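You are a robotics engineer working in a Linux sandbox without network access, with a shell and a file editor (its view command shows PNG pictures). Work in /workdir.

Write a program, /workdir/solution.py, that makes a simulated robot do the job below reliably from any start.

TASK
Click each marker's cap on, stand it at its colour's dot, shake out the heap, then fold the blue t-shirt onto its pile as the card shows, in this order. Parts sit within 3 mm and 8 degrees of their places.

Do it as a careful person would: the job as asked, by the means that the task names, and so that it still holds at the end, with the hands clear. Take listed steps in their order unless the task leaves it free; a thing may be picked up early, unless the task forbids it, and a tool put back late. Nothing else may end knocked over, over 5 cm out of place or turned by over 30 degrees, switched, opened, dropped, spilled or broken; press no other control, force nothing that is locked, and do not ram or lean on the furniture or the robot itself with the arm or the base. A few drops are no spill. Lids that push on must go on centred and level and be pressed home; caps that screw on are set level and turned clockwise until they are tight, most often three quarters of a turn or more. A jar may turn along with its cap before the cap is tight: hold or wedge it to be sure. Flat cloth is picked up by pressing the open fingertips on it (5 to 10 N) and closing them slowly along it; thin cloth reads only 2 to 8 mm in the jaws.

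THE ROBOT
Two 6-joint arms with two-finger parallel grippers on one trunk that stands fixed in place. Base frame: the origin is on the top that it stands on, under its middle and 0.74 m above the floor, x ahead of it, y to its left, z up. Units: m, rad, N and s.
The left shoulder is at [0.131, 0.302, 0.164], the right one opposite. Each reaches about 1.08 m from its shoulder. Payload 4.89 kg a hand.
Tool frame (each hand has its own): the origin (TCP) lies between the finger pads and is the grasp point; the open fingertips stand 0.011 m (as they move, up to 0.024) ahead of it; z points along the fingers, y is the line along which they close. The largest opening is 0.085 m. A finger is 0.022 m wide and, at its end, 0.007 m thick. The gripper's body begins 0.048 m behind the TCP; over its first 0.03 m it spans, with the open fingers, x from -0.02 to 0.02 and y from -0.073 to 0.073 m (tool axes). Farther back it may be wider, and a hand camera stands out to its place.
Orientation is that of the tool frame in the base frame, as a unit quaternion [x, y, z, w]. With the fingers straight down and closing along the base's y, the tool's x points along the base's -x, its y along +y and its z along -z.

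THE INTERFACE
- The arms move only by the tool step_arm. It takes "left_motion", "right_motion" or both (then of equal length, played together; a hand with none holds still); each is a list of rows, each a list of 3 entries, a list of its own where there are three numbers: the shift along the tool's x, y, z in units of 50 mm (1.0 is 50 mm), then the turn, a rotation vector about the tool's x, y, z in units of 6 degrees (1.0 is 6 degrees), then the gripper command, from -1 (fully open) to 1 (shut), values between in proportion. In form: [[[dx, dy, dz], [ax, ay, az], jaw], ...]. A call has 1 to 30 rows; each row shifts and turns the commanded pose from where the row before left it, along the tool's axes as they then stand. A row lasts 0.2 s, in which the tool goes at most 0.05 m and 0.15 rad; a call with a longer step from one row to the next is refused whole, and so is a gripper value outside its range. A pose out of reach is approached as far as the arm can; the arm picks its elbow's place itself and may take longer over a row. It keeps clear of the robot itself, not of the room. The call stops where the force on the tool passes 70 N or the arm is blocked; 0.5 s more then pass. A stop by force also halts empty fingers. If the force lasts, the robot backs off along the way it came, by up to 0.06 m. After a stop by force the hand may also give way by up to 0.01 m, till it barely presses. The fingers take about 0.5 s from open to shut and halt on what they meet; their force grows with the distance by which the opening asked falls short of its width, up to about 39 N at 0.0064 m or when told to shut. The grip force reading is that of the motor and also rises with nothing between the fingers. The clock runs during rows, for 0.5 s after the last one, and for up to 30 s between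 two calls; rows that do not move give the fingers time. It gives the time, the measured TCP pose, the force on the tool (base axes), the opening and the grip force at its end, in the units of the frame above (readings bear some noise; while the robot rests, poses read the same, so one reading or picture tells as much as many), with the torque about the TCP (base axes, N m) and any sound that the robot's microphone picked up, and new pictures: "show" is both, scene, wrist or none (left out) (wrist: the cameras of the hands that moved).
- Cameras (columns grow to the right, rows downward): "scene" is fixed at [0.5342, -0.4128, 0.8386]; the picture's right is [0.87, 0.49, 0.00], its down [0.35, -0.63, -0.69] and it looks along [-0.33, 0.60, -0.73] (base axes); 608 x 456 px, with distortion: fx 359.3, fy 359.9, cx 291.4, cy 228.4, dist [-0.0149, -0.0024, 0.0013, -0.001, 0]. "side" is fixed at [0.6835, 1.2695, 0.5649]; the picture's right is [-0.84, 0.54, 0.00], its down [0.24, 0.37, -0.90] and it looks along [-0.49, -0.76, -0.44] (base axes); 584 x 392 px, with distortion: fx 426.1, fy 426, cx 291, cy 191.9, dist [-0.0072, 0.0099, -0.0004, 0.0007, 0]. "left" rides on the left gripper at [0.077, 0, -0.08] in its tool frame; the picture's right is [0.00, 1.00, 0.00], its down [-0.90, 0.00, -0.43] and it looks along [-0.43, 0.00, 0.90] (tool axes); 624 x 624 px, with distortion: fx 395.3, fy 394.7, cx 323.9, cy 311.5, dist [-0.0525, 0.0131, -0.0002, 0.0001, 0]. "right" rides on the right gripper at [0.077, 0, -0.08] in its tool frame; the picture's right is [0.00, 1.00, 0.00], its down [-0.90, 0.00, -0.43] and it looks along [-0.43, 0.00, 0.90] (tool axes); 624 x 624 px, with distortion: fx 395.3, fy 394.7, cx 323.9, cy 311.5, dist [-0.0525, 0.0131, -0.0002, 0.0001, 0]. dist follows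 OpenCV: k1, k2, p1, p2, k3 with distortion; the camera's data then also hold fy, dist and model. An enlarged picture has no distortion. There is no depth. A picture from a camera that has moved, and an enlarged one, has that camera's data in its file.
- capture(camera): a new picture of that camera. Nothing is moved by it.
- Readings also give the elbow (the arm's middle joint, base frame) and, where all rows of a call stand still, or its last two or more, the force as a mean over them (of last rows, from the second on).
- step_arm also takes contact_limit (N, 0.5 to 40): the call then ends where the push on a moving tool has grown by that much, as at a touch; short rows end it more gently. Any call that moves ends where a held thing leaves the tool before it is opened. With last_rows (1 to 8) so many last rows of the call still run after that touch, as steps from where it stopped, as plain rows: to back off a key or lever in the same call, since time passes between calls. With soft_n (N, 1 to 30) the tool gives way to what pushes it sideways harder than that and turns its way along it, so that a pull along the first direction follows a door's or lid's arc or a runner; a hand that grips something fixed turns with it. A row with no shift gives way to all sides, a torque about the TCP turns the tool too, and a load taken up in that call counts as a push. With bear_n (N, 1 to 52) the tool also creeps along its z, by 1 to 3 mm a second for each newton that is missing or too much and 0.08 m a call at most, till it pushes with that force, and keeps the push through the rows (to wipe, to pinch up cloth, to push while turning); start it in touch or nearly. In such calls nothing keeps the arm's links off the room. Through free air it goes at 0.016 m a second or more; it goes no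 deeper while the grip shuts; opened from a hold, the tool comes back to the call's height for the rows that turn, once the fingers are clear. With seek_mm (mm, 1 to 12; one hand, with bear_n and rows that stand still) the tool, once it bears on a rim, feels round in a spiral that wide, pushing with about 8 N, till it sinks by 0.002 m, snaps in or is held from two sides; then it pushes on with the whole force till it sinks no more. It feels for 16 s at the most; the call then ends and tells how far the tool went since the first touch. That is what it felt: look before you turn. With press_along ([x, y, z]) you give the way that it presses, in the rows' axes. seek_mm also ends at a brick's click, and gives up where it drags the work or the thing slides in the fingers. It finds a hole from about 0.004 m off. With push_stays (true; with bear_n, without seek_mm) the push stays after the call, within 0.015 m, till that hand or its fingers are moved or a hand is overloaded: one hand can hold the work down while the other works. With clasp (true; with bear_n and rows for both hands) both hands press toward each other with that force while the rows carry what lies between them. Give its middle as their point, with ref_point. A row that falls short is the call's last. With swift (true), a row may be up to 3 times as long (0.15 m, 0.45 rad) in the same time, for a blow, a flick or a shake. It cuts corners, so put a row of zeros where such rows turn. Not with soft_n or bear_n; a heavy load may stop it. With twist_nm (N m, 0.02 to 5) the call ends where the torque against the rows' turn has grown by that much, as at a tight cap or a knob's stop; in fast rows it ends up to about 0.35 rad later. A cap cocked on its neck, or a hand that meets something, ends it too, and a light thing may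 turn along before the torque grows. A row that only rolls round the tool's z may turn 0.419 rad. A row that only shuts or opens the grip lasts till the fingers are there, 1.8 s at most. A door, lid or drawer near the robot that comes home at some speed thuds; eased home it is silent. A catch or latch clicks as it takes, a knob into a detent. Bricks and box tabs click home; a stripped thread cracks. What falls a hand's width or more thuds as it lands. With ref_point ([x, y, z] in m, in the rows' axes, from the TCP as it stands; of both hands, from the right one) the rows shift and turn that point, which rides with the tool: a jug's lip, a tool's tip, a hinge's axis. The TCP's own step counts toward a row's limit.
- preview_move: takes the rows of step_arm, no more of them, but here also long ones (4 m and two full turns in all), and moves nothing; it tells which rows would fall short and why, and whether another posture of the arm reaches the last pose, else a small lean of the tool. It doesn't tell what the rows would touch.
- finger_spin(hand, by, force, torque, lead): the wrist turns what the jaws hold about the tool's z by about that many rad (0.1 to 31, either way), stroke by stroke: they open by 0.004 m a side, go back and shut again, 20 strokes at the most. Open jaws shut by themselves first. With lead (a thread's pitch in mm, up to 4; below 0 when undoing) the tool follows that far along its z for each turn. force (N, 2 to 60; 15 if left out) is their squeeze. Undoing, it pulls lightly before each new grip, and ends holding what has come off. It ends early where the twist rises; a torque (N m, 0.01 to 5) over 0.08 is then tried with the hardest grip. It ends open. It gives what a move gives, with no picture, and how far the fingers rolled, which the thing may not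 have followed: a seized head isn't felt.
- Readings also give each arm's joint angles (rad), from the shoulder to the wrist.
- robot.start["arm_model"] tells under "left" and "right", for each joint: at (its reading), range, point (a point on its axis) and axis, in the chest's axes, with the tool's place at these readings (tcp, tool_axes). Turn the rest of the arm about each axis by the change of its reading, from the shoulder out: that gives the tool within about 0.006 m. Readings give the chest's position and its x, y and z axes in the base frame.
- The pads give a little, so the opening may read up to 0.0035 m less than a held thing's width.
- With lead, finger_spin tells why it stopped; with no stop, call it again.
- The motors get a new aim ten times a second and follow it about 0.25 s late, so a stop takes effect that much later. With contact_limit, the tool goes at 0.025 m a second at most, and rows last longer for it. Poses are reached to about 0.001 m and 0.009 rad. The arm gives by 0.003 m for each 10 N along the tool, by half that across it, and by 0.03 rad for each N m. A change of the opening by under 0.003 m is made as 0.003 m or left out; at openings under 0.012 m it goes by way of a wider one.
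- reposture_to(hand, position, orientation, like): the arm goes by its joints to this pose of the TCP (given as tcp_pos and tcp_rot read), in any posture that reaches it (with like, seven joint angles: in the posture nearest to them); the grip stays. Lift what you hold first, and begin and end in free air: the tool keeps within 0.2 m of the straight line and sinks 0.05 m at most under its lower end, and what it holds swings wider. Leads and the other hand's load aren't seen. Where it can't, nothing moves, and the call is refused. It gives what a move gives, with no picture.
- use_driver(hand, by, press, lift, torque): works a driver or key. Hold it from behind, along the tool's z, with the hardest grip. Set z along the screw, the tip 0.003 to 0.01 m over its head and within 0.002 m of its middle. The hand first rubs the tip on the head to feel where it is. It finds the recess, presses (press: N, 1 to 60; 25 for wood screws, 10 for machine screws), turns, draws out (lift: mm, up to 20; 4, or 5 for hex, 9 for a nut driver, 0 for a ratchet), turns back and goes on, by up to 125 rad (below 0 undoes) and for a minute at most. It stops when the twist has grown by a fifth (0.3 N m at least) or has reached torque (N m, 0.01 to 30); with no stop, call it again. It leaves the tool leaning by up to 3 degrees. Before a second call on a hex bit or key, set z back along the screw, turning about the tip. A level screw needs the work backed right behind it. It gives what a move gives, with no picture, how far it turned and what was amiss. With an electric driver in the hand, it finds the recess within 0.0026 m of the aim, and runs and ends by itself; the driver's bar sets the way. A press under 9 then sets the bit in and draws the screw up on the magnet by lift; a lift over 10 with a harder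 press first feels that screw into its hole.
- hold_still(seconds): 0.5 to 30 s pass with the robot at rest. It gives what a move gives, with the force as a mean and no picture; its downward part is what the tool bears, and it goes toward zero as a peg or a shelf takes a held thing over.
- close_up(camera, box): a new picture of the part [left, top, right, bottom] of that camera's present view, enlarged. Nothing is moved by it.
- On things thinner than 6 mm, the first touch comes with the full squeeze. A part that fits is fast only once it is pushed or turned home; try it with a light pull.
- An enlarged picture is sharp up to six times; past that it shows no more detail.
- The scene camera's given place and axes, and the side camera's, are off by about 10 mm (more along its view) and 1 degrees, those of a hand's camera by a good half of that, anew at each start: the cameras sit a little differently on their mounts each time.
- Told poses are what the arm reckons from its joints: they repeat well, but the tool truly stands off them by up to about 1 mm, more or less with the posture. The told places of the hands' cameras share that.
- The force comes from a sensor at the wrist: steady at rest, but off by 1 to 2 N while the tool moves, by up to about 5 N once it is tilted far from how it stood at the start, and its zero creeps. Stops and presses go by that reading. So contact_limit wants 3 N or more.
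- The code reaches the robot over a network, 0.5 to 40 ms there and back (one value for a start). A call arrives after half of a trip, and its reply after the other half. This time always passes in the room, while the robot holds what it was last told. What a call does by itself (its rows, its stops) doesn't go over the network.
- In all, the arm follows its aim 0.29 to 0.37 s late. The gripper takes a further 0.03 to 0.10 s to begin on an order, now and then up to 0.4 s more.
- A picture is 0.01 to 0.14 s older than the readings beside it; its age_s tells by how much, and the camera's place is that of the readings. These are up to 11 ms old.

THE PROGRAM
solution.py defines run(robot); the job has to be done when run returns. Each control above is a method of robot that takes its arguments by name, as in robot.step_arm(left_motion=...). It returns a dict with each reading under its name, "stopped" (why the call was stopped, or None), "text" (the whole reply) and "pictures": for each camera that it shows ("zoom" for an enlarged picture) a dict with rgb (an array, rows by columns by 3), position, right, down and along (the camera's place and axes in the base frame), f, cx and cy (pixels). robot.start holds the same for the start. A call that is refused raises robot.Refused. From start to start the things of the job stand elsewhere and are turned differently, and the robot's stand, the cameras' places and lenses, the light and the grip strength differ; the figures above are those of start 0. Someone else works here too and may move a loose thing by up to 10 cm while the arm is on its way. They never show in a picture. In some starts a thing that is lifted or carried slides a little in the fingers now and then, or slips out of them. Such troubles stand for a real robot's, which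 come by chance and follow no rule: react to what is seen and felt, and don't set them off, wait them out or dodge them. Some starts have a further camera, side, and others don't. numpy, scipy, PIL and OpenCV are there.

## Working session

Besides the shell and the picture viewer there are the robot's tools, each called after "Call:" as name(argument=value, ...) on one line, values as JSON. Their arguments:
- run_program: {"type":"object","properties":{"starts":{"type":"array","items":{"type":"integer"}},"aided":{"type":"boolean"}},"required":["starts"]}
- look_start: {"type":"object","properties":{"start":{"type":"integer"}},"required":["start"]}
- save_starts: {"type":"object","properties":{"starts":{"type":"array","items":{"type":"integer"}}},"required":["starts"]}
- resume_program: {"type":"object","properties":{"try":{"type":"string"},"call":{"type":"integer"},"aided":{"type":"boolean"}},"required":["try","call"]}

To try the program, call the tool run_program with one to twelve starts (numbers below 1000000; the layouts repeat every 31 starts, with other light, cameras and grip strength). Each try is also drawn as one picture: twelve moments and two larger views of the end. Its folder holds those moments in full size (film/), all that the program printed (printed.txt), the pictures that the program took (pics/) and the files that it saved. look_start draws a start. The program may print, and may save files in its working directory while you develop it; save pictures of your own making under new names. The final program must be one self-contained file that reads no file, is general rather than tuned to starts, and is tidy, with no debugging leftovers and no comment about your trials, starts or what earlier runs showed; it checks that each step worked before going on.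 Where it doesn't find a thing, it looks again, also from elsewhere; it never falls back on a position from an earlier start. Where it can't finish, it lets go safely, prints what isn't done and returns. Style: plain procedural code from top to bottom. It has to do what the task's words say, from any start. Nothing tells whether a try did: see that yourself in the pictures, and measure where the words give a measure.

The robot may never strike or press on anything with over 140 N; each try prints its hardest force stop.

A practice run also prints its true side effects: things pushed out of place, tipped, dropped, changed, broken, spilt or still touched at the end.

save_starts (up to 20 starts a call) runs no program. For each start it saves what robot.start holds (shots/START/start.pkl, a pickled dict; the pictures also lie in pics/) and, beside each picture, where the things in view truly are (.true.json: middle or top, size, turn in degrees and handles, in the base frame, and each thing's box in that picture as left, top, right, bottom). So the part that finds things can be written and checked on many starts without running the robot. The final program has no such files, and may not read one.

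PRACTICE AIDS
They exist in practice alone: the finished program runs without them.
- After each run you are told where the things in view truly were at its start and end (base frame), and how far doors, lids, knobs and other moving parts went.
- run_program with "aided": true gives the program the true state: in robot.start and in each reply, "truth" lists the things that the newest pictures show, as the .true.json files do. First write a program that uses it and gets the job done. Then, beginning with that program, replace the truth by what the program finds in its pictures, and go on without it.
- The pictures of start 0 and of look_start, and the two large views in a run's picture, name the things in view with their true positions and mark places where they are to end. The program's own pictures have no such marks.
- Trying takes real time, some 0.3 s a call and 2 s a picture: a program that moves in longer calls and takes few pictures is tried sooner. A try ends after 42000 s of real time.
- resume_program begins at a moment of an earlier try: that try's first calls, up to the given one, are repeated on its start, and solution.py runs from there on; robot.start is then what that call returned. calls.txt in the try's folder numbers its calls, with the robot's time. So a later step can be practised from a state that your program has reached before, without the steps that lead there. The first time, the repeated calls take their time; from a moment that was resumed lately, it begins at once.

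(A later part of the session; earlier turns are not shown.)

```bash
cd /workdir; cat src/base.py src/kin.py src/main.py
```

```text
import itertools
import math
import numpy as np
import cv2
from scipy import ndimage
from scipy.optimize import least_squares
from scipy.spatial.transform import Rotation as Rot

HANDS = ("left", "right")
X, Y, Z = np.eye(3)
DEG = math.pi / 180
OTHER = {"left": "right", "right": "left"}
OPEN = 0.085
ARM_BASE = np.array([0.06, -0.42, 0.164])
CAMERA = np.array([0.077, 0.0, -0.08])
COLOURS = ("red", "yellow", "green", "purple")
BLOCK_TOP = 0.049
S = {}


class Stuck(Exception):
    pass


def attempt(step, *facts):
    """Does a step that may fail, and tells whether it went through."""
    try:
        step(*facts)
    except Stuck as trouble:
        print(f"Setback: {trouble}.")
        failed(trouble)  #D
        return False
    return True


def unit(v):
    v = np.asarray(v, float)
    return v / max(np.linalg.norm(v), 1e-12)


def vec(x, y, z):
    return np.array([x, y, z], float)


def at(p, z):
    return vec(p[0], p[1], z)


def flat(angle):
    return vec(math.cos(angle), math.sin(angle), 0)


def spin(axis, angle):
    return cv2.Rodrigues(unit(axis) * angle)[0]


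def frame(z, y):
    z = unit(z)
    y = np.asarray(y, float)
    y = unit(y - z * (y @ z))
    return np.column_stack([np.cross(y, z), y, z])


def tool(heading=0.0, tilt=0.0):
    """Fingers leaning from straight down toward the heading (degrees); the camera rides on the heading's side."""
    return spin(Z, heading * DEG) @ spin(Y, -tilt * DEG) @ frame(-Z, -Y)


def begin(robot):
    S.update(robot=robot, last=robot.start, heard="", rods={}, held={}, failures=0, dice=np.random.default_rng(0), shift=np.zeros(3), jaw={h: -1.0 for h in HANDS}, mount={h: np.zeros(6) for h in HANDS},
             table=np.array([[-0.28, -0.53], [0.52, 0.95]]))
    S["block moved"], S["pile moved"] = np.zeros((2, 3))


def call(name, **kw):
    try:
        reply = getattr(S["robot"], name)(**kw)
    except S["robot"].Refused as refusal:
        raise Stuck(f"a call was refused: {refusal}")
    if "left_tcp_pos" in reply:
        S["last"], S["heard"] = reply, reply.get("heard") or S["heard"]
    return reply


def pose(hand):
    r = S["last"]
    return np.array(r[hand + "_tcp_pos"], float), Rot.from_quat(r[hand + "_tcp_rot"]).as_matrix()


def opening(hand):
    return S["last"][hand + "_gripper_width"]


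def force(hand):
    return np.array(S["last"][hand + "_contact_force"], float)


def jaw_of(width):
    return float(np.clip(1 - 2 * width / OPEN, -1, 1))


def tip_ahead(width):
    return float(np.interp(width, [0, 0.02, 0.04, 0.06, OPEN], [0.0235, 0.024, 0.022, 0.018, 0.010]))


def line(a, b, n):
    (p, R), (q, Q) = a[:2], b[:2]
    w = Rot.from_matrix(R.T @ Q).as_rotvec()
    return [(p + (q - p) * k / n, R @ Rot.from_rotvec(w * k / n).as_matrix(), *b[2:]) for k in range(1, n + 1)]


def rows_between(a, b, step, turn):
    return int(max(1, math.ceil(np.linalg.norm(b[0] - a[0]) / step), math.ceil(Rot.from_matrix(a[1].T @ b[1]).magnitude() / turn)))


def rows_of(hand, path):
    (p, R), rows = pose(hand), []
    for q, Q, *width in path:
        if width:
            S["jaw"][hand] = jaw_of(width[0])
        rows.append([(R.T @ (q - p) / 0.05).tolist(), (Rot.from_matrix(R.T @ Q).as_rotvec() / (6 * DEG)).tolist(), S["jaw"][hand]])
        p, R = q, Q
    return rows


def play(paths, **kw):
    count = max(len(path) for path in paths.values())
    for first in range(0, count, 30):
        parts = {h: (path + path[-1:] * (count - len(path)))[first:first + 30] for h, path in paths.items()}
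        reply = call("step_arm", **{h + "_motion": rows_of(h, part) for h, part in parts.items()}, **kw)
        if reply["stopped"] and "contact_limit" in kw:
            return reply
        if reply["stopped"]:
            raise Stuck("a move was stopped: " + reply["stopped"])
        for hand, part in parts.items():
            if f"{hand} hand out of reach" in reply["text"] and np.linalg.norm(pose(hand)[0] - part[-1][0]) > 0.012:
                edge_away(hand)
                raise Stuck("an arm fell short of its goal")
    return reply


def through(stops, step=0.048, turn=0.145):
    """Rows for both hands through a list of stops; each stop maps hands to (place, axes[, opening])."""
    hands = [h for h in HANDS if any(h in s for s in stops)]
    now = {h: pose(h) for h in hands}
    paths = {h: [] for h in hands}
    for stop in stops:
        goal = {h: (np.array(stop[h][0], float), *stop[h][1:]) if h in stop else now[h][:2] for h in hands}
        n = max(rows_between(now[h], goal[h], stop.get("step", step), turn) for h in hands)
        for h in hands:
            paths[h] += line(now[h], goal[h], max(n, stop.get("rows", 1)))
        now = goal
    return paths


def go(*stops, step=0.048, turn=0.145, **kw):
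    goal = {h: kw.pop(h) for h in HANDS if h in kw}
    return play(through(list(stops) or [goal], step, turn), **kw)


FIXED = np.array([[[0.085, -0.217, 0], [0.485, 0.213, 0.009]], [[0.083, -0.217, 0], [0.487, -0.206, 0.021]], [[0.083, 0.202, 0], [0.487, 0.213, 0.021]],
                  [[0.093, 0.023, 0], [0.161, 0.193, BLOCK_TOP]], [[0.22, -0.032, 0], [0.475, 0.19, 0.052]]])
# For each part of an arm, from the shoulder to the fingers: its count of spheres, their radius, and the radius that the robot itself keeps clear.
LINKS = np.array([(3, 0.074, 0.093), (8, 0.06, 0.072), (2, 0.064, 0.089), (10, 0.048, 0.05), (4, 0.046, 0.053), (2, 0.046, 0.053), (6, 0.044, 0.043),
                  (2, 0.028, 0.022), (2, 0.018, 0.018), (1, 0.012, 0.03)])
ARM_RADII, GUARD_RADII = np.repeat(LINKS[:, 1:], LINKS[:, 0].astype(int), axis=0).T
OWN_GUARDS = GUARD_RADII[:, None] + GUARD_RADII
GUARDS = OWN_GUARDS + 0.005
GUARDS[:29, [34, -1]] += 0.028
GUARDS = np.maximum(GUARDS, GUARDS.T)
OWN_GUARDS[26] += 0.009
FOOT_GUARDS = ARM_RADII + 0.072
FOOT_GUARDS[[34, -1]] += 0.039
PARK = {"left": (vec(0.34, 0.72, 0.32), tool(180, 0)), "right": (vec(0.50, -0.30, 0.30), tool(180, 0))}
ASIDE = (vec(-0.1, 0.9, 0.3), tool(250, 0), OPEN)


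def dot(a, b):
    return (a * b).sum(-1, keepdims=True)


def arm(hand, p, R):
    """The arm's posture for tool poses: its last joint's angle, its margin to the joint limits, and the middles of spheres that cover it."""
    mirror = vec(1, 1 if hand == "right" else -1, 1)
    x, y, z, p = R[..., 0] * mirror, R[..., 1] * mirror, R[..., 2] * mirror, p * mirror
    wrist = p - 0.242 * z
    to_x, to_y = dot(wrist - ARM_BASE, X), dot(wrist - ARM_BASE, Y)
    swing = np.arctan2(to_y, to_x) - np.arcsin(np.minimum(1.0, 0.134 / np.hypot(to_x, to_y)))
    out, side = np.cos(swing) * X + np.sin(swing) * Y, np.cos(swing) * Y - np.sin(swing) * X
    link = np.cross(z, side)
    link = link / np.sqrt(dot(link, link) + 1e-12)
    knuckle = wrist - 0.1 * link
    far, high = dot(knuckle - ARM_BASE, out), dot(knuckle - ARM_BASE, Z)
    bend = np.arccos(np.clip((far ** 2 + high ** 2 - 0.425 ** 2 - 0.392 ** 2) / (2 * 0.425 * 0.392), -1, 1))
    lift = np.arctan2(far, high) - np.arctan2(0.392 * np.sin(bend), 0.425 + 0.392 * np.cos(bend))
    pitch = lift + bend + np.arctan2(dot(link, Z), dot(link, out))
    roll = np.arctan2(dot(x, np.cross(link, z)), -dot(x, link))
    margins = [bend - 0.3, 2.8 - bend, lift + 1.6, pitch + 1.1, 4.7 - pitch, np.arccos(np.minimum(np.abs(dot(z, side)), 1)) - 0.3, 3.0 - np.abs(roll),
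               swing + 2.85, np.hypot(to_x, to_y) - 0.15]
    upper = np.sin(lift) * out + np.cos(lift) * Z
    elbow = ARM_BASE + 0.425 * upper
    links = [(ARM_BASE + 0.065 * side, ARM_BASE + 0.143 * side), (ARM_BASE - 0.035 * upper + 0.149 * side, elbow + 0.01 * upper + 0.1 * side),
             (elbow - 0.01 * upper + 0.08 * side, elbow - 0.028 * upper + 0.16 * side), (elbow + 0.005 * side, knuckle - 0.13 * side), (knuckle - 0.135 * side, knuckle - 0.01 * side),
             (knuckle + 0.025 * link, knuckle + 0.068 * link), (wrist - 0.025 * z, wrist + 0.16 * z), (p + 0.04 * x - 0.10 * z, p + 0.08 * x - 0.095 * z),
             (p - 0.055 * y - 0.052 * z, p + 0.055 * y - 0.052 * z), (p, p)]
    middles = np.concatenate([np.linspace(a, b, int(n), axis=-2) for (a, b), n in zip(links, LINKS[:, 0])], axis=-2) * mirror
    return roll[..., 0] * mirror[1], np.min(margins, axis=0)[..., 0], middles


def hand_balls(p, R, width):
    """Spheres that cover the fingers, the gripper's body and its camera."""
    tip, half = tip_ahead(width), width / 2
    finger = [(x * (0.011 - r), half + r, tip - back, r) for back, r in [(0.0036, 0.0036), (0.011, 0.004), (0.02, 0.006), (0.032, 0.008)] for x in (-1, 0, 1)]
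    finger += [(0, half + 0.016, tip - 0.05, 0.014), (0, 0.04 + 0.3 * half, -0.055, 0.02), (0, 0.02, -0.07, 0.022)]
    balls = np.array(finger + [(x, -y, z, r) for x, y, z, r in finger] + [(0, 0, -0.11, 0.044), (0, 0, -0.16, 0.044), (0.08, 0, -0.09, 0.028), (0.05, 0, -0.10, 0.025)])
    return p[..., None, :] + balls[:, :3] @ np.swapaxes(R, -1, -2), balls[:, 3]


def boxes():
    placed = FIXED + S["shift"]
    placed[3] += S["block moved"]
    placed[4] += S["pile moved"]
    return placed


def clutter(centres, radii, but=(), tall=False):
    """How far these spheres keep from the table and from what is on it, or only from the tall things."""
    x, y, z = np.moveaxis(centres, -1, 0)
    outside = np.maximum(boxes()[:, 0] - centres[..., None, :], centres[..., None, :] - boxes()[:, 1])
    far = [(np.linalg.norm(np.maximum(outside, 0), axis=-1) + np.minimum(outside.max(-1), 0)).min(-1)]
    if not tall:
        far += [z + 0.04 * (y > S["table"][1, 1] + radii), np.hypot(x, y) - np.where(z < 0.14, 0.056, 0.03), np.hypot(x - ARM_BASE[0], np.abs(y) + ARM_BASE[1]) - 0.08]
    for key, rod in S["rods"].items():
        if key not in but and (rod["kind"] == "standing" or not tall):
            reach = rod["length"] / 2 - 0.005
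            along = np.clip(dot(centres - rod["centre"], rod["axis"]), -reach, reach + 0.03 * (rod["kind"] == "marker"))
            far.append(np.linalg.norm(centres - rod["centre"] - along * rod["axis"], axis=-1) - 0.01)
    return (np.min(far, axis=0) - radii).min(-1)


def apart(c, d, guards=GUARDS):
    """The gap between two sets of spheres; by default, those of the two arms."""
    squares = dot(c, c) + np.swapaxes(dot(d, d), -1, -2) - 2 * c @ np.swapaxes(d, -1, -2)
    return (np.sqrt(np.maximum(squares, 0)) - guards).min((-1, -2))


def gaps(margin, c):
    """How far an arm keeps from its limits, the walls, the table, the things on it, the leaning card, itself and the robot's fixed parts."""
    (x, y, z), r, (low, high) = np.moveaxis(c[..., :-1, :], -1, 0), ARM_RADII[:-1], S["table"]
    bases = np.hypot(np.hypot(c[..., 0] - ARM_BASE[0], np.abs(c[..., 1]) + ARM_BASE[1]), np.maximum(c[..., 2] - 0.18, 0)) - FOOT_GUARDS
    around = np.min([x - low[0], y - low[1], z + 0.04 * (y > high[1] + r), np.hypot(x, y) - np.where(z - r / 2 < 0.12, 0.055, 0.028)], axis=0) - r
    card = np.hypot(np.maximum(0.89 * x + 0.45 * z + 0.027, z - 0.285).clip(0), (np.abs(y - S["shift"][1] - 0.18) - 0.275).clip(0)) - r + 0.015
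    itself = apart(c[..., 26:, :], c[..., :11, :], OWN_GUARDS[26:, :11])
    return np.min([margin / 2, around.min(-1), bases[..., 20:].min(-1), clutter(c[..., :-1, :], r, tall=True), card[..., 13:].min(-1), itself], axis=0)


def room(hand, p, R, other=None):
    _, margin, c = arm(hand, p, R)
    return np.minimum(gaps(margin, c), apart(c, arm(OTHER[hand], *(other or pose(OTHER[hand]))[:2])[2]))


def stacked(poses):
    return np.array([q[0] for q in poses]), np.array([q[1] for q in poses])


def sweep(hand, a, b, n):
    """n poses from a to b on a straight line; the tool rolls the way round that its last joint allows."""
    (p, R), (q, Q) = a[:2], b[:2]
    first, last = arm(hand, p, R)[0], arm(hand, q, Q)[0]
    lean = np.cross(R[:, 2], Q[:, 2])
    angle = math.atan2(np.linalg.norm(lean), R[:, 2] @ Q[:, 2])
    parts = np.arange(1, n + 1) / n
    poses = [(p + (q - p) * t, spin(lean, angle * t) @ R) for t in parts]
    rolls = first + (last - first) * parts - arm(hand, *stacked(poses))[0]
    return [(place, axes @ spin(Z, roll), *b[2:]) for (place, axes), roll in zip(poses, rolls)]


def route(hand, now, stops):
    """Rows from a pose through the stops, short enough for the tool's speed."""
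    path = []
    for stop in stops:
        n = rows_between(now, stop, 0.048, 0.14)
        while True:
            leg = sweep(hand, now, stop, n)
            if all(rows_between(a, b, 0.049, 0.148) == 1 for a, b in zip([now] + leg, leg)) or n > 90:
                break
            n += max(1, n // 4)
        path, now = path + leg, stop
    return path


def leeway(hand, poses, other):
    """For each pose, the room that the arm has and how far the hand, with a rod that it holds, keeps from the things on the table."""
    p, R = stacked(poses)
    free = np.minimum(room(hand, p, R, other), clutter(*hand_balls(p, R, max(opening(hand), *poses[-1][2:], 0))))
    if hand in S["held"]:
        free = np.minimum(free, clutter(p[:, None] + np.linspace(*ends(S["held"][hand]), 8) @ np.swapaxes(R, 1, 2), 0.012))
    return free


def free_way(hand, start, goal, other, high):
    """Rows through free air between two poses: straight if there is room, else by ever wider detours. None if there is no way."""
    enough = min(0.015, max(leeway(hand, [start, goal], other).min(), 0) - 0.003)
    best, dice, (halfway, axes) = (enough - 0.008, None), np.random.default_rng(0), sweep(hand, start, goal[:2], 2)[0]
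    for wide in [0, *np.linspace(0.04, 0.45, 150)]:
        level, back = high + dice.uniform(0, wide / 2), dice.choice([0, min(wide, 0.1)])
        first, last = ([(at(p - back * R[:, 2], level), R, *width)] * bool(p[2] < level - 0.002) for p, R, *width in (start[:2], goal))
        place = halfway + wide * unit(dice.normal(size=3))
        middle = [(at(place, max(place[2], level)), spin(dice.normal(size=3), dice.uniform(0, 1.5 * wide)) @ axes)] * bool(wide)
        if wide and leeway(hand, middle, other)[0] < enough:
            continue
        path = route(hand, start, first + middle + last + [goal])
        best = max(best, (leeway(hand, path, other).min(), path), key=lambda b: b[0])
        if best[0] >= enough:
            break
    return best[1]


def edge_away(hand):
    """Eases a hand that is hemmed in a little way toward more room, along a line that the robot allows."""
    p, R = pose(hand)
    if leeway(hand, [(p, R)], None)[0] < 0.02:
        lines = [line((p, R), (p - 0.04 * tool(heading, tilt)[:, 2], R), 8) for tilt in (20, 45, 70, 90) for heading in range(0, 360, 30)]
        for path in sorted(lines, key=lambda path: -leeway(hand, path, None).mean())[:24]:
            motion = {hand + "_motion": rows_of(hand, path)}
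            if "fall short" not in call("preview_move", **motion)["text"]:
                return call("step_arm", **motion, contact_limit=6)


def travel(hand, p, R, *width, high=0.0):
    path = free_way(hand, pose(hand), (np.array(p, float), R, *width), pose(OTHER[hand]), high)
    if path is None:
        edge_away(hand)
        raise Stuck(f"the {hand} arm finds no free way")
    return play({hand: path})


def rest():
    return vec(0.42, -0.06, 0.28) + S["shift"], tool(130, 10)


def approach(goals):
    """The hands through free air to their poses: together if there is room, else one after the other."""
    paths = {h: route(h, pose(h), [g]) for h, g in goals.items()}
    if len(paths) == 2:
        count = max(len(p) for p in paths.values())
        paths = {h: p + p[-1:] * (count - len(p)) for h, p in paths.items()}
        if min(leeway(h, paths[h], stacked(paths[OTHER[h]])).min() for h in HANDS) > 0.01:
            return play(paths)
    moves = sorted(goals.items(), key=lambda move: -min(room(move[0], *move[1][:2]), 0.03))
    giving_way = [[("right", place)] + sorted(moves, key=lambda move: move[0]) for place in (rest(), PARK["right"])]
    for order in [moves, moves[::-1], *giving_way][:len(moves) ** 2]:
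        now, paths = {h: pose(h) for h in HANDS}, []
        for hand, goal in order:
            paths.append(room(hand, *goal[:2], now[OTHER[hand]]) > 0 and free_way(hand, now[hand], goal, now[OTHER[hand]], 0.08))
            now[hand] = goal
            if not paths[-1]:
                break
        else:
            return [play({hand: path}) for (hand, _), path in zip(order, paths)]
    raise Stuck("the arms find no free way")


def put_block_back():
    """Slides the marker block to where it stood at first, and looks whether the markers still stand in it."""
    approach({"left": ASIDE, "right": (*rest(), OPEN)})
    find_block()
    slide_block(np.zeros(3))
    for colour in COLOURS:
        if (colour, "standing") in S["rods"] and not stands(colour):
            del S["rods"][colour, "standing"]


def let_go():
    attempt(put_shirt_down)
    attempt(release, 0.04, HANDS)
    attempt(approach, {"left": ASIDE, "right": (*PARK["right"], OPEN)})


def run(robot):
    begin(robot)
    prepare()  #D
    folded = False
    if attempt(set_up_cameras) or attempt(set_up_cameras):
        attempt(place_markers)
        folded = not loose_markers() and attempt(fold_shirt)
        attempt(put_block_back)
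        if folded and loose_markers():
            attempt(place_markers)
            attempt(put_block_back)
    for colour in loose_markers():
        print(f"Not done: the {colour} marker doesn't stand capped at its dot.")
    if not folded:
        print("Not done: the blue t-shirt isn't folded onto its pile.")
    let_go()
    print("RESULT", loose_markers(), folded, S["last"]["time"])  #D
```

```bash
cd /workdir; cat src/markers.py
```

```text
DOTS = vec(0.1475, 0.108, BLOCK_TOP)


def lookout(hand, target, distance, headings, other=None, tilts=(8, 18, 28, 40, 55, 70)):
    """The steepest pose with room from which the hand's camera sees the target."""
    for tilt, heading in itertools.product(tilts, headings):
        p, R = aim(target, tool(heading, tilt), distance)
        if room(hand, p, R, other) > 0.015:
            return p, R, OPEN
    raise Stuck("there is no room to look")


def add_view(views, target, distance, heading, tilt):
    """Adds the right hand's view of the target from about this heading and tilt."""
    travel("right", *lookout("right", target, distance, heading + np.array([0, -20, 20, -40]), None, (tilt, tilt + 15)), high=0.12)
    views.append(snap("right"))


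def park(hand):
    travel(hand, *PARK[hand], high=0.12)


def step_aside(hand):
    places = {"left": (vec(0.36, 0.58, 0.09), tool(150, 0)), "right": (vec(0.40, -0.30, 0.09) + S["shift"], tool(180, 35))}
    travel(hand, *places[hand], high=0.085)


def grip(hand, width):
    go({hand: (*pose(hand), width)})


def place_room(middle):
    """Sets where the board and the table are, from the middle of the dots."""
    S["shift"] = at(middle - DOTS, 0)
    S["table"] = np.array([[-0.33, -0.63], [0.52, 0.80]]) + S["shift"][:2]


def set_up_cameras():
    """Finds the marker block and measures, from its dots, how both hand cameras sit."""
    park("left")
    for place in [(0.42, -0.03, 0.40), (0.36, 0.10, 0.34), (0.40, -0.12, 0.34)]:
        travel("right", vec(*place), tool(180, 24))
        views = [snap("right")]
        dots = find_dots(views[0])
        if len(dots) == len(COLOURS):
            break
    else:
        raise Stuck("the marker block's dots aren't found")
    middle = on_level(views[0], list(dots.values()), BLOCK_TOP).mean(0)
    place_room(middle)
    for hand, turn, start in (("right", 1, 180), ("left", -1, 155)):
        for heading, tilt, distance, across in [(0, 12, 0.30, 0), (0, 45, 0.22, 0), (-55, 30, 0.21, 0.15), (5, 28, 0.24, -0.3)]:
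            p, R = aim(middle, tool(start + turn * heading, tilt), distance, across, 0.1)
            if room(hand, p, R) > 0.005:
                travel(hand, p, R)
                views.append(snap(hand))
        park(hand)
    if fit_mounts(views) > 1.5:
        raise Stuck("the views of the dots don't agree")
    place_room(dots_middle())


def dots_middle():
    return np.mean(list(S["dots"].values()), axis=0)


def along_block():
    ordered = sorted(S["dots"].values(), key=lambda p: p[1])
    return unit(at(ordered[-1] - ordered[0], 0))


def hole_of(colour):
    return at(S["dots"][colour] + 0.0283 * np.cross(Z, along_block()), BLOCK_TOP)


def find_block():
    """Measures anew where the dots are, from two near views that agree."""
    target, found = dots_middle(), []
    for heading, tilt, distance in [(180, 12, 0.30), (180, 45, 0.22), (150, 30, 0.22), (180, 30, 0.38), (200, 35, 0.24), (170, 25, 0.24)]:
        views = []
        dots = find_dots(views[0]) if attempt(add_view, views, target, distance, heading, tilt) else {}
        if len(dots) == len(COLOURS):
            found.append(on_level(views[0], [dots[c] for c in COLOURS], BLOCK_TOP))
            target = found[-1].mean(0)
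        if len(found) > 1 and np.abs(found[-1] - found[-2]).max() < 0.003:
            print("block", (np.mean(found[-2:], axis=0) - list(S["dots"].values()))[[0, 3], :2].ravel() * 1000, np.abs(found[-1] - found[-2]).max())  #D
            S["dots"] = dict(zip(COLOURS, np.mean(found[-2:], axis=0)))
            S["block moved"] = at(dots_middle() - DOTS - S["shift"], 0)
            return carry_standing()
    raise Stuck("the marker block's dots aren't found")


def slide_block(moved):
    """Slides the block by its near end till it stands so far from where it was at first."""
    for _ in range(3):
        if np.linalg.norm(moved - S["block moved"]) < 0.006:
            return
        along = along_block()
        R = tool(math.atan2(along[1], along[0]) / DEG + 180, -35)
        p = dots_middle() - 0.072 * along + 0.0205 * np.cross(Z, along) - 0.024 * Z - 0.008 * R[:, 2]
        travel("right", p - 0.06 * R[:, 2], R, OPEN, high=0.10)
        if not go(right=(p, R), step=0.01, contact_limit=5)["stopped"]:
            grip("right", 0.064)
            go(right=(p + moved - S["block moved"], R), step=0.005, contact_limit=12)
            say("slid")  #D
            grip("right", OPEN)
        go(right=(pose("right")[0] - 0.07 * R[:, 2], R))
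        S["dots"] = {c: spot + at(pose("right")[0] + 0.07 * R[:, 2] - p, 0) for c, spot in S["dots"].items()}
        carry_standing()
        find_block()
    raise Stuck("the marker block doesn't slide")


def standing_rod(colour):
    return {"colour": colour, "kind": "standing", "length": LENGTHS["capped"], "centre": at(hole_of(colour), 0.088), "axis": Z}


def carry_standing():
    S["rods"].update({(colour, kind): standing_rod(colour) for colour, kind in S["rods"] if kind == "standing"})


def clear_the_shoulder():
    """Slides the block away if the left shoulder would sweep through markers that stand in it."""
    x, y, _ = max(map(hole_of, COLOURS), key=lambda p: p[1]) - ARM_BASE * [1, -1, 1]
    slide_block(S["block moved"] - max(0, y + math.sqrt(max(0.252 ** 2 - x ** 2, 0))) * vec(-0.1, 1, 0))


def known(colour):
    kinds = {kind for c, kind in S["rods"] if c == colour}
    return bool(kinds & {"capped", "standing"}) or kinds == {"cap", "marker"}


def survey():
    """Looks over the board, then farther and from more sides, till every marker and cap is found."""
    ways = [(0.33, -0.10, 0.36, 180, 22), (0.15, -0.12, 0.33, 180, 10), (0.30, -0.12, 0.30, 215, 38), (0.15, -0.12, 0.30, 140, 35),
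            (0.05, -0.04, 0.30, 140, 12), (0.05, -0.04, 0.34, 200, 30), (0.05, -0.17, 0.30, 190, 30), (0.05, -0.02, 0.30, 100, 25),
            (0.30, -0.28, 0.35, 200, 15), (0.30, -0.28, 0.35, 150, 40), (0.35, 0.15, 0.35, 140, 15), (0.35, 0.15, 0.35, 190, 40),
            (0.20, 0.08, 0.33, 90, 8), (0.12, 0.18, 0.38, 130, 20), (-0.12, -0.12, 0.42, 170, 35), (-0.12, 0.0, 0.42, 130, 30)]
    views, standing = [], {key: rod for key, rod in S["rods"].items() if rod["kind"] == "standing"}
    park("left")
    for k, (x, y, *way) in enumerate(ways):
        attempt(add_view, views, vec(x, y, 0.02) + S["shift"], *(way + S["dice"].normal(size=3) * [0.01, 6, 3]))
        if k >= 3 and k % 2:
            S["rods"] = standing | find_rods(views, [c for c in COLOURS if (c, "standing") not in standing])
            if all(map(known, COLOURS)):
                break
    keep("survey", views)  #D
    print("survey", len(views), *[f"\n   {key} {r['centre']} {r['axis']} {r.get('miss', 0):.4f} {r.get('level')}" for key, r in S["rods"].items()])  #D


def hover_over(p, R):
    return p - 0.045 * R[..., 2] + 0.03 * Z, R


def onto(rod, z):
    """The way in which fingers that point along z come onto the rod."""
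    return unit(z - (z @ at(rod["axis"], 0)) * at(rod["axis"], 0))


def slopes_of(tilts, every=20):
    """Directions for the fingers: straight down, and with each tilt toward all sides."""
    return [-Z] + [tool(heading, tilt)[:, 2] for tilt in tilts for heading in range(0, 360, every)]


def grasps(rod, hand, spots, slopes, slant=0.85, depths=(0.0078, 0.0068), lengthwise=False):
    """Ways to take the rod at these spots along it, with the fingers along each slope and so deep past its axis, the best first: (place, axes, opening)."""
    found, size = [], rod["length"] if lengthwise else 0.0185
    for z, side in itertools.product([z for z in slopes if abs(z @ rod["axis"]) < slant], (1, -1)):
        across, aslant = unit(np.cross(z, rod["axis"])), z @ rod["axis"]
        R, coming = frame(z, side * (rod["axis"] if lengthwise else across)), np.outer([0, 0.008, 0.016], onto(rod, z))
        points = rod["centre"] + np.outer(spots, across if lengthwise else rod["axis"])
        poses = [(q, R) for p in points - 0.017 * z for q in (p, p - 0.028 * onto(rod, z), hover_over(p, R)[0])]
        for spot, point, free in zip(spots, points, room(hand, *stacked(poses)).reshape(-1, 3).min(1)):
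            for depth, gap in itertools.product(depths if free > max(0.006 - 0.0006 * S["failures"], 0.002) else (), (0.008, 0.003)):
                past = 0.0036 + (depth - 0.0036 - 0.0074 * abs(aslant)) / math.sqrt(1 - aslant ** 2)
                p, overlaps = point - (tip_ahead(size) - past) * z, (rod["length"] / 2 - 0.010) * abs(aslant) + spot * aslant + past > 0
                if overlaps and min(clutter(*hand_balls(p - coming, R, w), but=[(rod["colour"], rod["kind"])]).min() for w in (size, size + 2 * gap)) > 0.001:
                    merit = min(free, 0.03) / 3 + depth + 0.7 * gap - 0.008 * z[2] - 0.015 * aslant ** 2 - (0.3 + 0.4 * lengthwise) * abs(spot - spots[0])
                    found.append((merit + 0.002 * S["failures"] * S["dice"].random(), p, R, size + 2 * gap))
                    break
    return [way[1:] for way in sorted(found, key=lambda way: -way[0])]


def in_tool(rod, p, R):
    """The rod as it sits between the fingers of a tool at this pose."""
    return dict(rod, centre=R.T @ (rod["centre"] - p) * [1, 0, 1], axis=R.T @ rod["axis"])


def holding(held, centre, axis, roll=0.0):
    """The tool pose that gives the held rod this middle and axis, with the fingers rolled by so much from their steepest."""
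    mine = frame(held["axis"], Z if abs(held["axis"][2]) < 0.99 else X)
    R = spin(axis, roll * DEG) @ frame(axis, -Z if abs(axis[2]) < 0.99 else X) @ mine.T
    return centre - R @ held["centre"], R


def check_hold(*hands):
    if any(opening(hand) < 0.01 for hand in hands):
        raise Stuck("a cap or marker isn't in the fingers")


def pick(hand, rod, p, R, width):
    """Looks at the rod once more from just above, takes it and lifts it."""
    travel(hand, *hover_over(p, R), max(width, 0.04), high=0.10)
    views = [snap(hand)]
    seen = refit(views[0], rod) or (rod if "miss" in rod and S["failures"] % 2 else None)
    if seen is None:
        keep("lost", views)  #D
        raise Stuck("a cap or marker is no longer where it was")
    turn = spin(Z, math.atan2(np.cross(rod["axis"], seen["axis"])[2], rod["axis"] @ seen["axis"]))
    p, R = seen["centre"] + turn @ (p - rod["centre"]), turn @ R
    print("pick", hand, rod["colour"], rod["kind"], "moved", seen["centre"] - rod["centre"], "z", R[:, 2], "x", R[:, 0], width, S["last"]["time"])  #D
    ready = {hand: (p - 0.028 * onto(seen, R[:, 2]), R, width), "rows": 3}
    go(ready)
    if go({hand: (p, R), "step": 0.005}, contact_limit=5)["stopped"] and np.linalg.norm(pose(hand)[0] - p) > 0.003 + 0.001 * S["failures"]:
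        go(ready, {hand: hover_over(p, R)})
        raise Stuck("the fingers met something on their way down")
    grip(hand, 0.0)
    p, R = pose(hand)
    S["held"][hand] = in_tool(seen, p, R) | {"from": seen["centre"]}
    del S["rods"][rod["colour"], rod["kind"]]
    go({hand: (p + 0.015 * Z, R), "step": 0.008}, {hand: hover_over(p, R)})
    say("lifted")  #D
    check_hold(hand)


def lay_down(hand):
    """Puts the held rod down flat where there is room: a marker in the row of markers, a cap between that and the robot."""
    held, best = S["held"][hand], (-np.inf,)
    if held["kind"] == "cap":
        spots = itertools.product((0.15, 0.19, 0.23), (-0.16, -0.13, -0.10, -0.07), range(0, 360, 45))
    else:
        spots = itertools.product(np.linspace(0.175, 0.45, 41), [held["length"] / 2 - 0.19], [90])
    for x, y, angle in spots:
        rod = {key: held[key] for key in ("colour", "kind", "length")} | {"centre": vec(x, y, 0.0192) + S["shift"], "axis": flat(angle * DEG), "level": True}
        p, R = holding(held, rod["centre"], rod["axis"])
        centres = np.linspace(ends(rod)[0], ends(rod)[1] + 0.03 * rod["axis"] * (rod["kind"] == "marker"), 8)
        if min(clutter(centres + 0.004 * Z, np.full(8, 0.0095)), clutter(*hand_balls(p + 0.003 * Z, R, opening(hand) + 0.012))) > 0:
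            wide = min([np.linalg.norm(r["centre"] - centres, axis=1).min() for r in S["rods"].values()] + [0.055])
            free = min(room(hand, p, R), room(hand, at(hover_over(p, R)[0], 0.11), R))
            merit = wide + min(free, 0.03) + min(np.linalg.norm((rod["centre"] - ARM_BASE)[:2]), 0.31) / 2 - 0.05 * abs(x + S["shift"][0] - held["from"][0])
            if free > 0.008:
                best = max(best, (merit + 0.005 * S["failures"] * S["dice"].random(), p, R, rod), key=lambda b: b[0])
    if len(best) == 1:
        raise Stuck("there is no room to put a thing down")
    _, p, R, rod = best
    travel(hand, p + 0.025 * Z, R, high=0.085)
    go({hand: (p - 0.002 * Z, R), "step": 0.004}, contact_limit=3)
    print("laid", rod["centre"], rod["axis"], pose(hand)[0] - p)  #D
    grip(hand, opening(hand) + 0.014)
    del S["held"][hand]
    S["rods"][rod["colour"], rod["kind"]] = dict(rod, centre=at(rod["centre"], 0.018))
    go({hand: (pose(hand)[0] - 0.03 * R[:, 2], R)}, {hand: (at(hover_over(p, R)[0], 0.11), R)})
    step_aside(hand)


def shifts_of(rod):
    """The shifts along and across the rod that nothing blocks, each with the space that it would gain."""
    but, along, body = [(rod["colour"], rod["kind"])], unit(at(rod["axis"], 0)), np.linspace(*ends(rod), 8)
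    for shift in np.outer([0.07, -0.07], along).tolist() + np.outer([0.018, -0.018], np.cross(Z, along)).tolist():
        places = np.linspace(body, body + shift, 8)
        beside, above = clutter(places + 0.002 * Z, 0.004, but), clutter(places[:, :, None] + 0.02 * Z, 0, but).mean(1)
        if beside.min() > min(beside[0], 0) - 0.001 and places[-1, :, 0].max() < max(body[:, 0].max(), S["table"][1, 0] - 0.05):
            yield np.array(shift), above[-1] - above[0]


def make_room(rod):
    """Presses on a rod that the fingers can't get around, or on one that lies against it, and draws it to where there is more space."""
    best, body = (-np.inf,), np.linspace(*ends(rod), 12)
    near = {key: r for key, r in S["rods"].items() if r["kind"] != "standing" and apart(np.linspace(*ends(r), 12), body, 0.033) < 0}
    for key, shift, gain in [(key, *found) for key in near for found in shifts_of(near[key])]:
        for heading, tilt in itertools.product(range(0, 360, 15), range(-50, 51, 10)):
            R, axis = tool(heading, tilt), near[key]["axis"]
            p = fingers_at(near[key]["centre"] - 0.11 * (shift @ axis) * axis + RADIUS * Z, R)
            poses = stacked([hover_over(p, R), (p, R), (p + shift / 2, R), (p + shift, R), hover_over(p + shift, R)])
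            free = min(room("right", *poses).min(), clutter(*hand_balls(*poses, 0.0), but=list(near)).min() + 0.008, 0.025)
            merit = free + 2 * gain + 0.1 * np.linalg.norm(shift) - 0.0001 * abs(tilt) * max(abs(R[:, 1] @ axis), 1 - abs(unit(shift) @ axis))
            if free > 0.008:
                best = max(best, (merit + 0.003 * S["dice"].random(), key, p, R, shift), key=lambda b: b[0])
    if len(best) == 1:
        raise Stuck(f"the {rod['colour']} {rod['kind']} can't be reached")
    _, key, p, R, shift = best
    print("drag", key, best[0], R[:, 2], R[:, 1], shift)  #D
    S["drag"] = key, shift  #D
    travel("right", *hover_over(p, R), 0.0, high=0.10)
    go(right=(p + 0.012 * Z, R))
    go(right=(p + 0.001 * Z, R), step=0.004)
    del S["rods"][key]
    go({"right": pose("right"), "rows": 3}, {"right": (pose("right")[0] + shift, R), "step": 0.004}, bear_n=4)
    say("dragged")  #D
    go({"right": (pose("right")[0] + 0.008 * Z, R), "step": 0.003}, {"right": hover_over(*pose("right"))})


def move_into_the_open(rod):
    """Puts a rod that lies awkwardly where it is easier to take."""
    for hand, lengthwise in itertools.product(("right", "left"), (False, True)):
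        if not lengthwise:
            ways = grasps(rod, hand, np.array([0, 4, -4, 7, -7, 10, -10, 14, -14]) / 1000, slopes_of(range(8, 57, 8), 12), depths=(0.0078, 0.0068, 0.0055, 0.0043, 0.003))
        elif rod["kind"] == "cap" and rod["axis"][2] == 0:
            slopes = [spin(rod["axis"], tilt * DEG) @ -Z for tilt in range(-50, 51, 5)]
            ways = grasps(rod, hand, np.array([0, 5, -5, 8, -8, 11, -11, 13, -13]) / 1000, slopes, depths=(0.0078, 0.0068, 0.004, 0.002), lengthwise=True)
        if ways:
            pick(hand, rod, *ways[0])
            return lay_down(hand)
    make_room(rod)


def meeting(cap, marker):
    """How the left hand brings the marker and the right one the cap together: the room that they have, the marker's way and the two poses."""
    joint, best = vec(0.34, -0.11, 0.085) + S["shift"], (-np.inf,)
    for heading, mine, theirs in itertools.product(range(150, 391, 30), (-45, -25, 0, 25, 45), (-45, -25, 0, 25, 45)):
        way = flat(heading * DEG)
        a, b = holding(marker, joint - 0.05 * way, way, mine), holding(cap, joint + 0.021 * way, -way, theirs)
        free = min(room("left", *a, b), room("right", *b, a), 0.04) - 0.0001 * (abs(mine) + abs(theirs))
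        if free > best[0]:
            (c, r), (d, s) = hand_balls(*a, 0.03), hand_balls(*b, 0.04)
            free = min(free, apart(c, d, r[:, None] + s), 3 * clutter(c, r), 3 * clutter(d, s), 2 * room("left", *a),
                       *(room("right", b[0] + back, b[1], a) for back in (0.06 * way, -0.04 * b[1][:, 2])))
            best = max(best, (free, way, a, b), key=lambda m: m[0])
    print("meeting", best[0], best[1], best[2][1][:, 2], best[3][1][:, 2])  #D
    if best[0] < 0.002:
        raise Stuck("the hands have no room to meet")
    return best[1:]


def mouth_side(cap):
    """1 if the held cap's axis points to its mouth, else -1: the end that faces the camera is either a plain disc or a ring."""
    v, (p, R) = snap("right"), pose("right")
    centre, axis = p + R @ cap["centre"], R @ cap["axis"]
    side = 1 if axis @ (v["place"] - centre) > 0 else -1
    keep("mouth", [dict(v, centre=centre, axis=side * axis)])  #D
    for beyond in np.linspace(0.017, 0.025, 9):
        end = centre + side * axis * beyond
        disc = sample(v, np.vstack([ring(end, axis, r) for r in (0.002, 0.004, 0.0055, 0.007)]))
        past = sample(v, ring(end + side * axis * 0.003, axis, RADIUS))
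        if tinted(disc, cap["colour"]).mean() > 0.95 and tinted(past, cap["colour"]).mean() < 0.7 and np.log(disc.max(1) + 6).std() < 0.06:
            print("mouth away")  #D
            return -side
    print("mouth near")  #D
    return side


def feel_for_hole(way, push, wide):
    call("step_arm", right_motion=[[[0, 0, 0], [0, 0, 0], 1.0]] * 3, bear_n=push, seek_mm=wide, press_along=(pose("right")[1].T @ way).tolist())


def push_together():
    """Puts the held cap over the held marker's tip and pushes till it clicks. False if the tip meets the cap's closed end."""
    way, a, (p, R) = meeting(S["held"]["right"], S["held"]["left"])

    def short():
        return (pose("right")[0] - p - pose("left")[0] + a[0]) @ way

    travel("left", *a, high=0.085)
    p = p + V.get("off", 0) * unit(np.cross(way, S["dice"].normal(size=3)))  #D
    travel("right", p + 0.048 * way, R, high=0.085)
    S["heard"], before = "", 1
    for limit in (30, 40, 50, 50):
        go(right=(pose("right")[0] - (short() + 0.004) * way, R), step=0.004, contact_limit=4)
        print("short by", round(short(), 4), force("right") @ way)  #D
        for step in np.linspace(0.002, 0.004, 10):
            if "snap" not in S["heard"] and abs(short()) < 0.009 and force("right") @ way < limit:
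                go(right=(pose("right")[0] - step * way, R))
        check_hold(*HANDS)
        print("heard", S["heard"], round(force("right") @ way), round(short(), 4))  #D
        if "snap" in S["heard"]:
            return True
        if abs(short()) > max(before - 0.003, 0.009):
            break
        before = short()
        feel_for_hole(-way, 8, 3)
        print("felt", round(short(), 4), (pose("right")[0] - p - short() * way) * 1000, S["last"]["time"])  #D
    say("no click")  #D
    go({"right": (pose("right")[0] + 0.02 * way, R), "step": 0.006}, {"right": (p + 0.06 * way, R), "step": 0.012})
    step_aside("right")
    return False


def cap_grasps(colour):
    cap = S["rods"][colour, "cap"]
    return grasps(cap, "right", (0, 0.006, -0.006), slopes_of((15, 30, 45, 57)), 0.4) * cap["level"]


def click_cap(colour):
    """Takes the cap in the right hand and the marker in the left, clicks them together and lays the marker back."""
    step_aside("right")
    for_cap, cap, marker = cap_grasps(colour), S["rods"].pop((colour, "cap")), S["rods"][colour, "marker"]
    for_marker = grasps(marker, "left", (-0.018,), slopes_of([15]), 0.3) * marker["level"]
    S["rods"][colour, "cap"] = cap
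    for rod, ways in [(cap, for_cap), (marker, for_marker)]:
        if not ways:
            return move_into_the_open(rod)
    pick("right", cap, *for_cap[0])
    S["held"]["right"]["axis"] *= mouth_side(S["held"]["right"])
    step_aside("right")
    pick("left", marker, *for_marker[0])
    if not push_together():
        S["held"]["right"]["axis"] *= -1
        if not push_together():
            raise Stuck(f"the {colour} cap doesn't click on")
    held = S["held"]["left"]
    S["held"] = {"left": dict(held, kind="capped", length=LENGTHS["capped"], centre=held["centre"] + 0.021 * held["axis"])}
    grip("right", 0.035)
    p, R = pose("right")
    go(right=(p - 0.04 * R[:, 2], R))
    step_aside("right")
    lay_down("left")


def stands(colour):
    """Whether a picture shows the marker, with its cap, upright in its hole."""
    for heading, tilt in [(180, 50), (160, 60), (200, 45)]:
        views = []
        if attempt(add_view, views, at(hole_of(colour), 0.10), 0.26, heading, tilt):
            share = tinted(sample(views[0], hole_of(colour) + np.linspace(0.005, 0.105, 40)[:, None] * Z), colour).mean()
            print("stands", colour, share, *[(t["centre"], t.get("tilt")) for t in views[0].get("truth") or [] if t["name"] in (colour + " marker", "marker block")], hole_of(colour))  #D
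            if share > 0.75:
                return True
    return False


def stand(colour):
    """Takes the capped marker aslant, turns it upright and lowers it into the hole at its dot."""
    travel("left", *ASIDE, high=0.12)
    clear_the_shoulder()
    rod, hole, front, best = S["rods"][colour, "capped"], hole_of(colour), np.cross(along_block(), Z), (0.005,)
    slopes = [unit(-Z - math.tan(tilt * DEG) * rod["axis"]) for tilt in (10, 20, 30)]
    for rank, way in enumerate(grasps(rod, "right", (0.015, 0.0), slopes) * rod["level"]):
        for roll in range(0, 360, 15):
            q, Q = holding(in_tool(rod, *way[:2]), standing_rod(colour)["centre"], Z, roll)
            poses = stacked([(q, Q), (q + 0.06 * Z, Q), (q + 0.07 * Z + 0.13 * front, Q), (q + 0.05 * front, Q)])
            free = min(room("right", *poses).min(), 3 * clutter(*hand_balls(*poses, 0.028)).min(), 0.03)
            best = max(best, (free - 0.02 * (1 + unit(at(Q[:, 2], 0)) @ front) - 0.0003 * rank, way, roll), key=lambda b: b[0])
    if len(best) == 1:
        return move_into_the_open(rod)
    print("stand", colour, best[0], best[2])  #D
    pick("right", rod, *best[1])
    p, R = holding(S["held"]["right"], hole + rod["length"] / 2 * Z, Z, best[2])
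    travel("right", at(pose("right")[0], 0.17), pose("right")[1])
    travel("right", p + 0.04 * Z + 0.13 * front, R)
    v = snap("right")
    keep("carry", [v])  #D
    moves = [np.linalg.norm(on_level(v, pixel, BLOCK_TOP) - S["dots"][c]) for c, pixel in find_dots(v).items()]
    print("dots", np.array(moves))  #D
    if moves and np.median(moves) > 0.0045 + 0.001 * S["failures"]:
        raise Stuck("the marker block has been moved")
    go({"right": (p + 0.025 * Z, R)}, {"right": (p + 0.012 * Z, R), "step": 0.01})
    for limit, wide in [(4, 0), (7, 0), (5, 3), (5, 6)]:
        if wide:
            feel_for_hole(-Z, 5, wide)
        go(right=(at(pose("right")[0], p[2] - 0.045), R), step=0.004, contact_limit=limit)
        check_hold("right")
        print("sunk", p - pose("right")[0], force("right"))  #D
        if pose("right")[0][2] < p[2] - 0.024:
            break
    else:
        go({"right": (at(pose("right")[0], p[2] + 0.04), R), "step": 0.01}, {"right": (p + 0.04 * Z + 0.13 * front, R)})
        raise Stuck(f"the {colour} marker doesn't go into its hole")
    grip("right", 0.028)
    del S["held"]["right"]
    q = pose("right")[0] - 0.04 * unit(at(R[:, 2], 0))
    go({"right": (q, R), "step": 0.015}, {"right": (at(q + 0.05 * front, 0.17), R)})
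    S["rods"][colour, "standing"] = standing_rod(colour)
    if wide:
        find_block()
    if not stands(colour):
        del S["rods"][colour, "standing"]
        raise Stuck(f"the {colour} marker doesn't stand in its hole")


def put_rods_down():
    """Lays down whatever the hands still hold, and looks anew where everything is."""
    for _ in range(4):
        for hand in ("right", "left"):
            if hand not in S["held"] or opening(hand) < 0.01:
                S["held"].pop(hand, None)
                attempt(grip, hand, max(0.035, opening(hand)))
            attempt(step_aside, hand)
        if all([attempt(lay_down, hand) for hand in list(S["held"])]):
            survey()
            return find_block()
    raise Stuck("a cap or marker can't be put down")


def loose_markers():
    return [colour for colour in COLOURS if (colour, "standing") not in S["rods"]]


def place_markers():
    """Caps all markers, then stands them up. A colour with which that fails waits till the others have had their turn."""
    failures = dict.fromkeys(COLOURS, 0)
    for _ in range(60):
        if not loose_markers() or max(failures.values()) > 11 or S["held"]:
            return
        if not all(map(known, COLOURS)):
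            survey()
        failures = {c: count + 3 * (not known(c)) for c, count in failures.items()}
        bare = [c for c in loose_markers() if (c, "capped") not in S["rods"]]
        if bare:
            order = sorted(filter(known, bare), key=lambda c: (not cap_grasps(c), -S["rods"][c, "cap"]["centre"][0]))
        else:
            order = sorted(loose_markers(), key=lambda c: -S["dots"][c][1])
        if order:
            colour = min(order, key=lambda c: failures[c] // 3)
            S["failures"] = failures[colour]
            if not attempt(click_cap if bare else stand, colour):
                attempt(put_rods_down)
            failures[colour] = (failures[colour] + 1) * ((colour, "capped" if bare else "standing") not in S["rods"])
```

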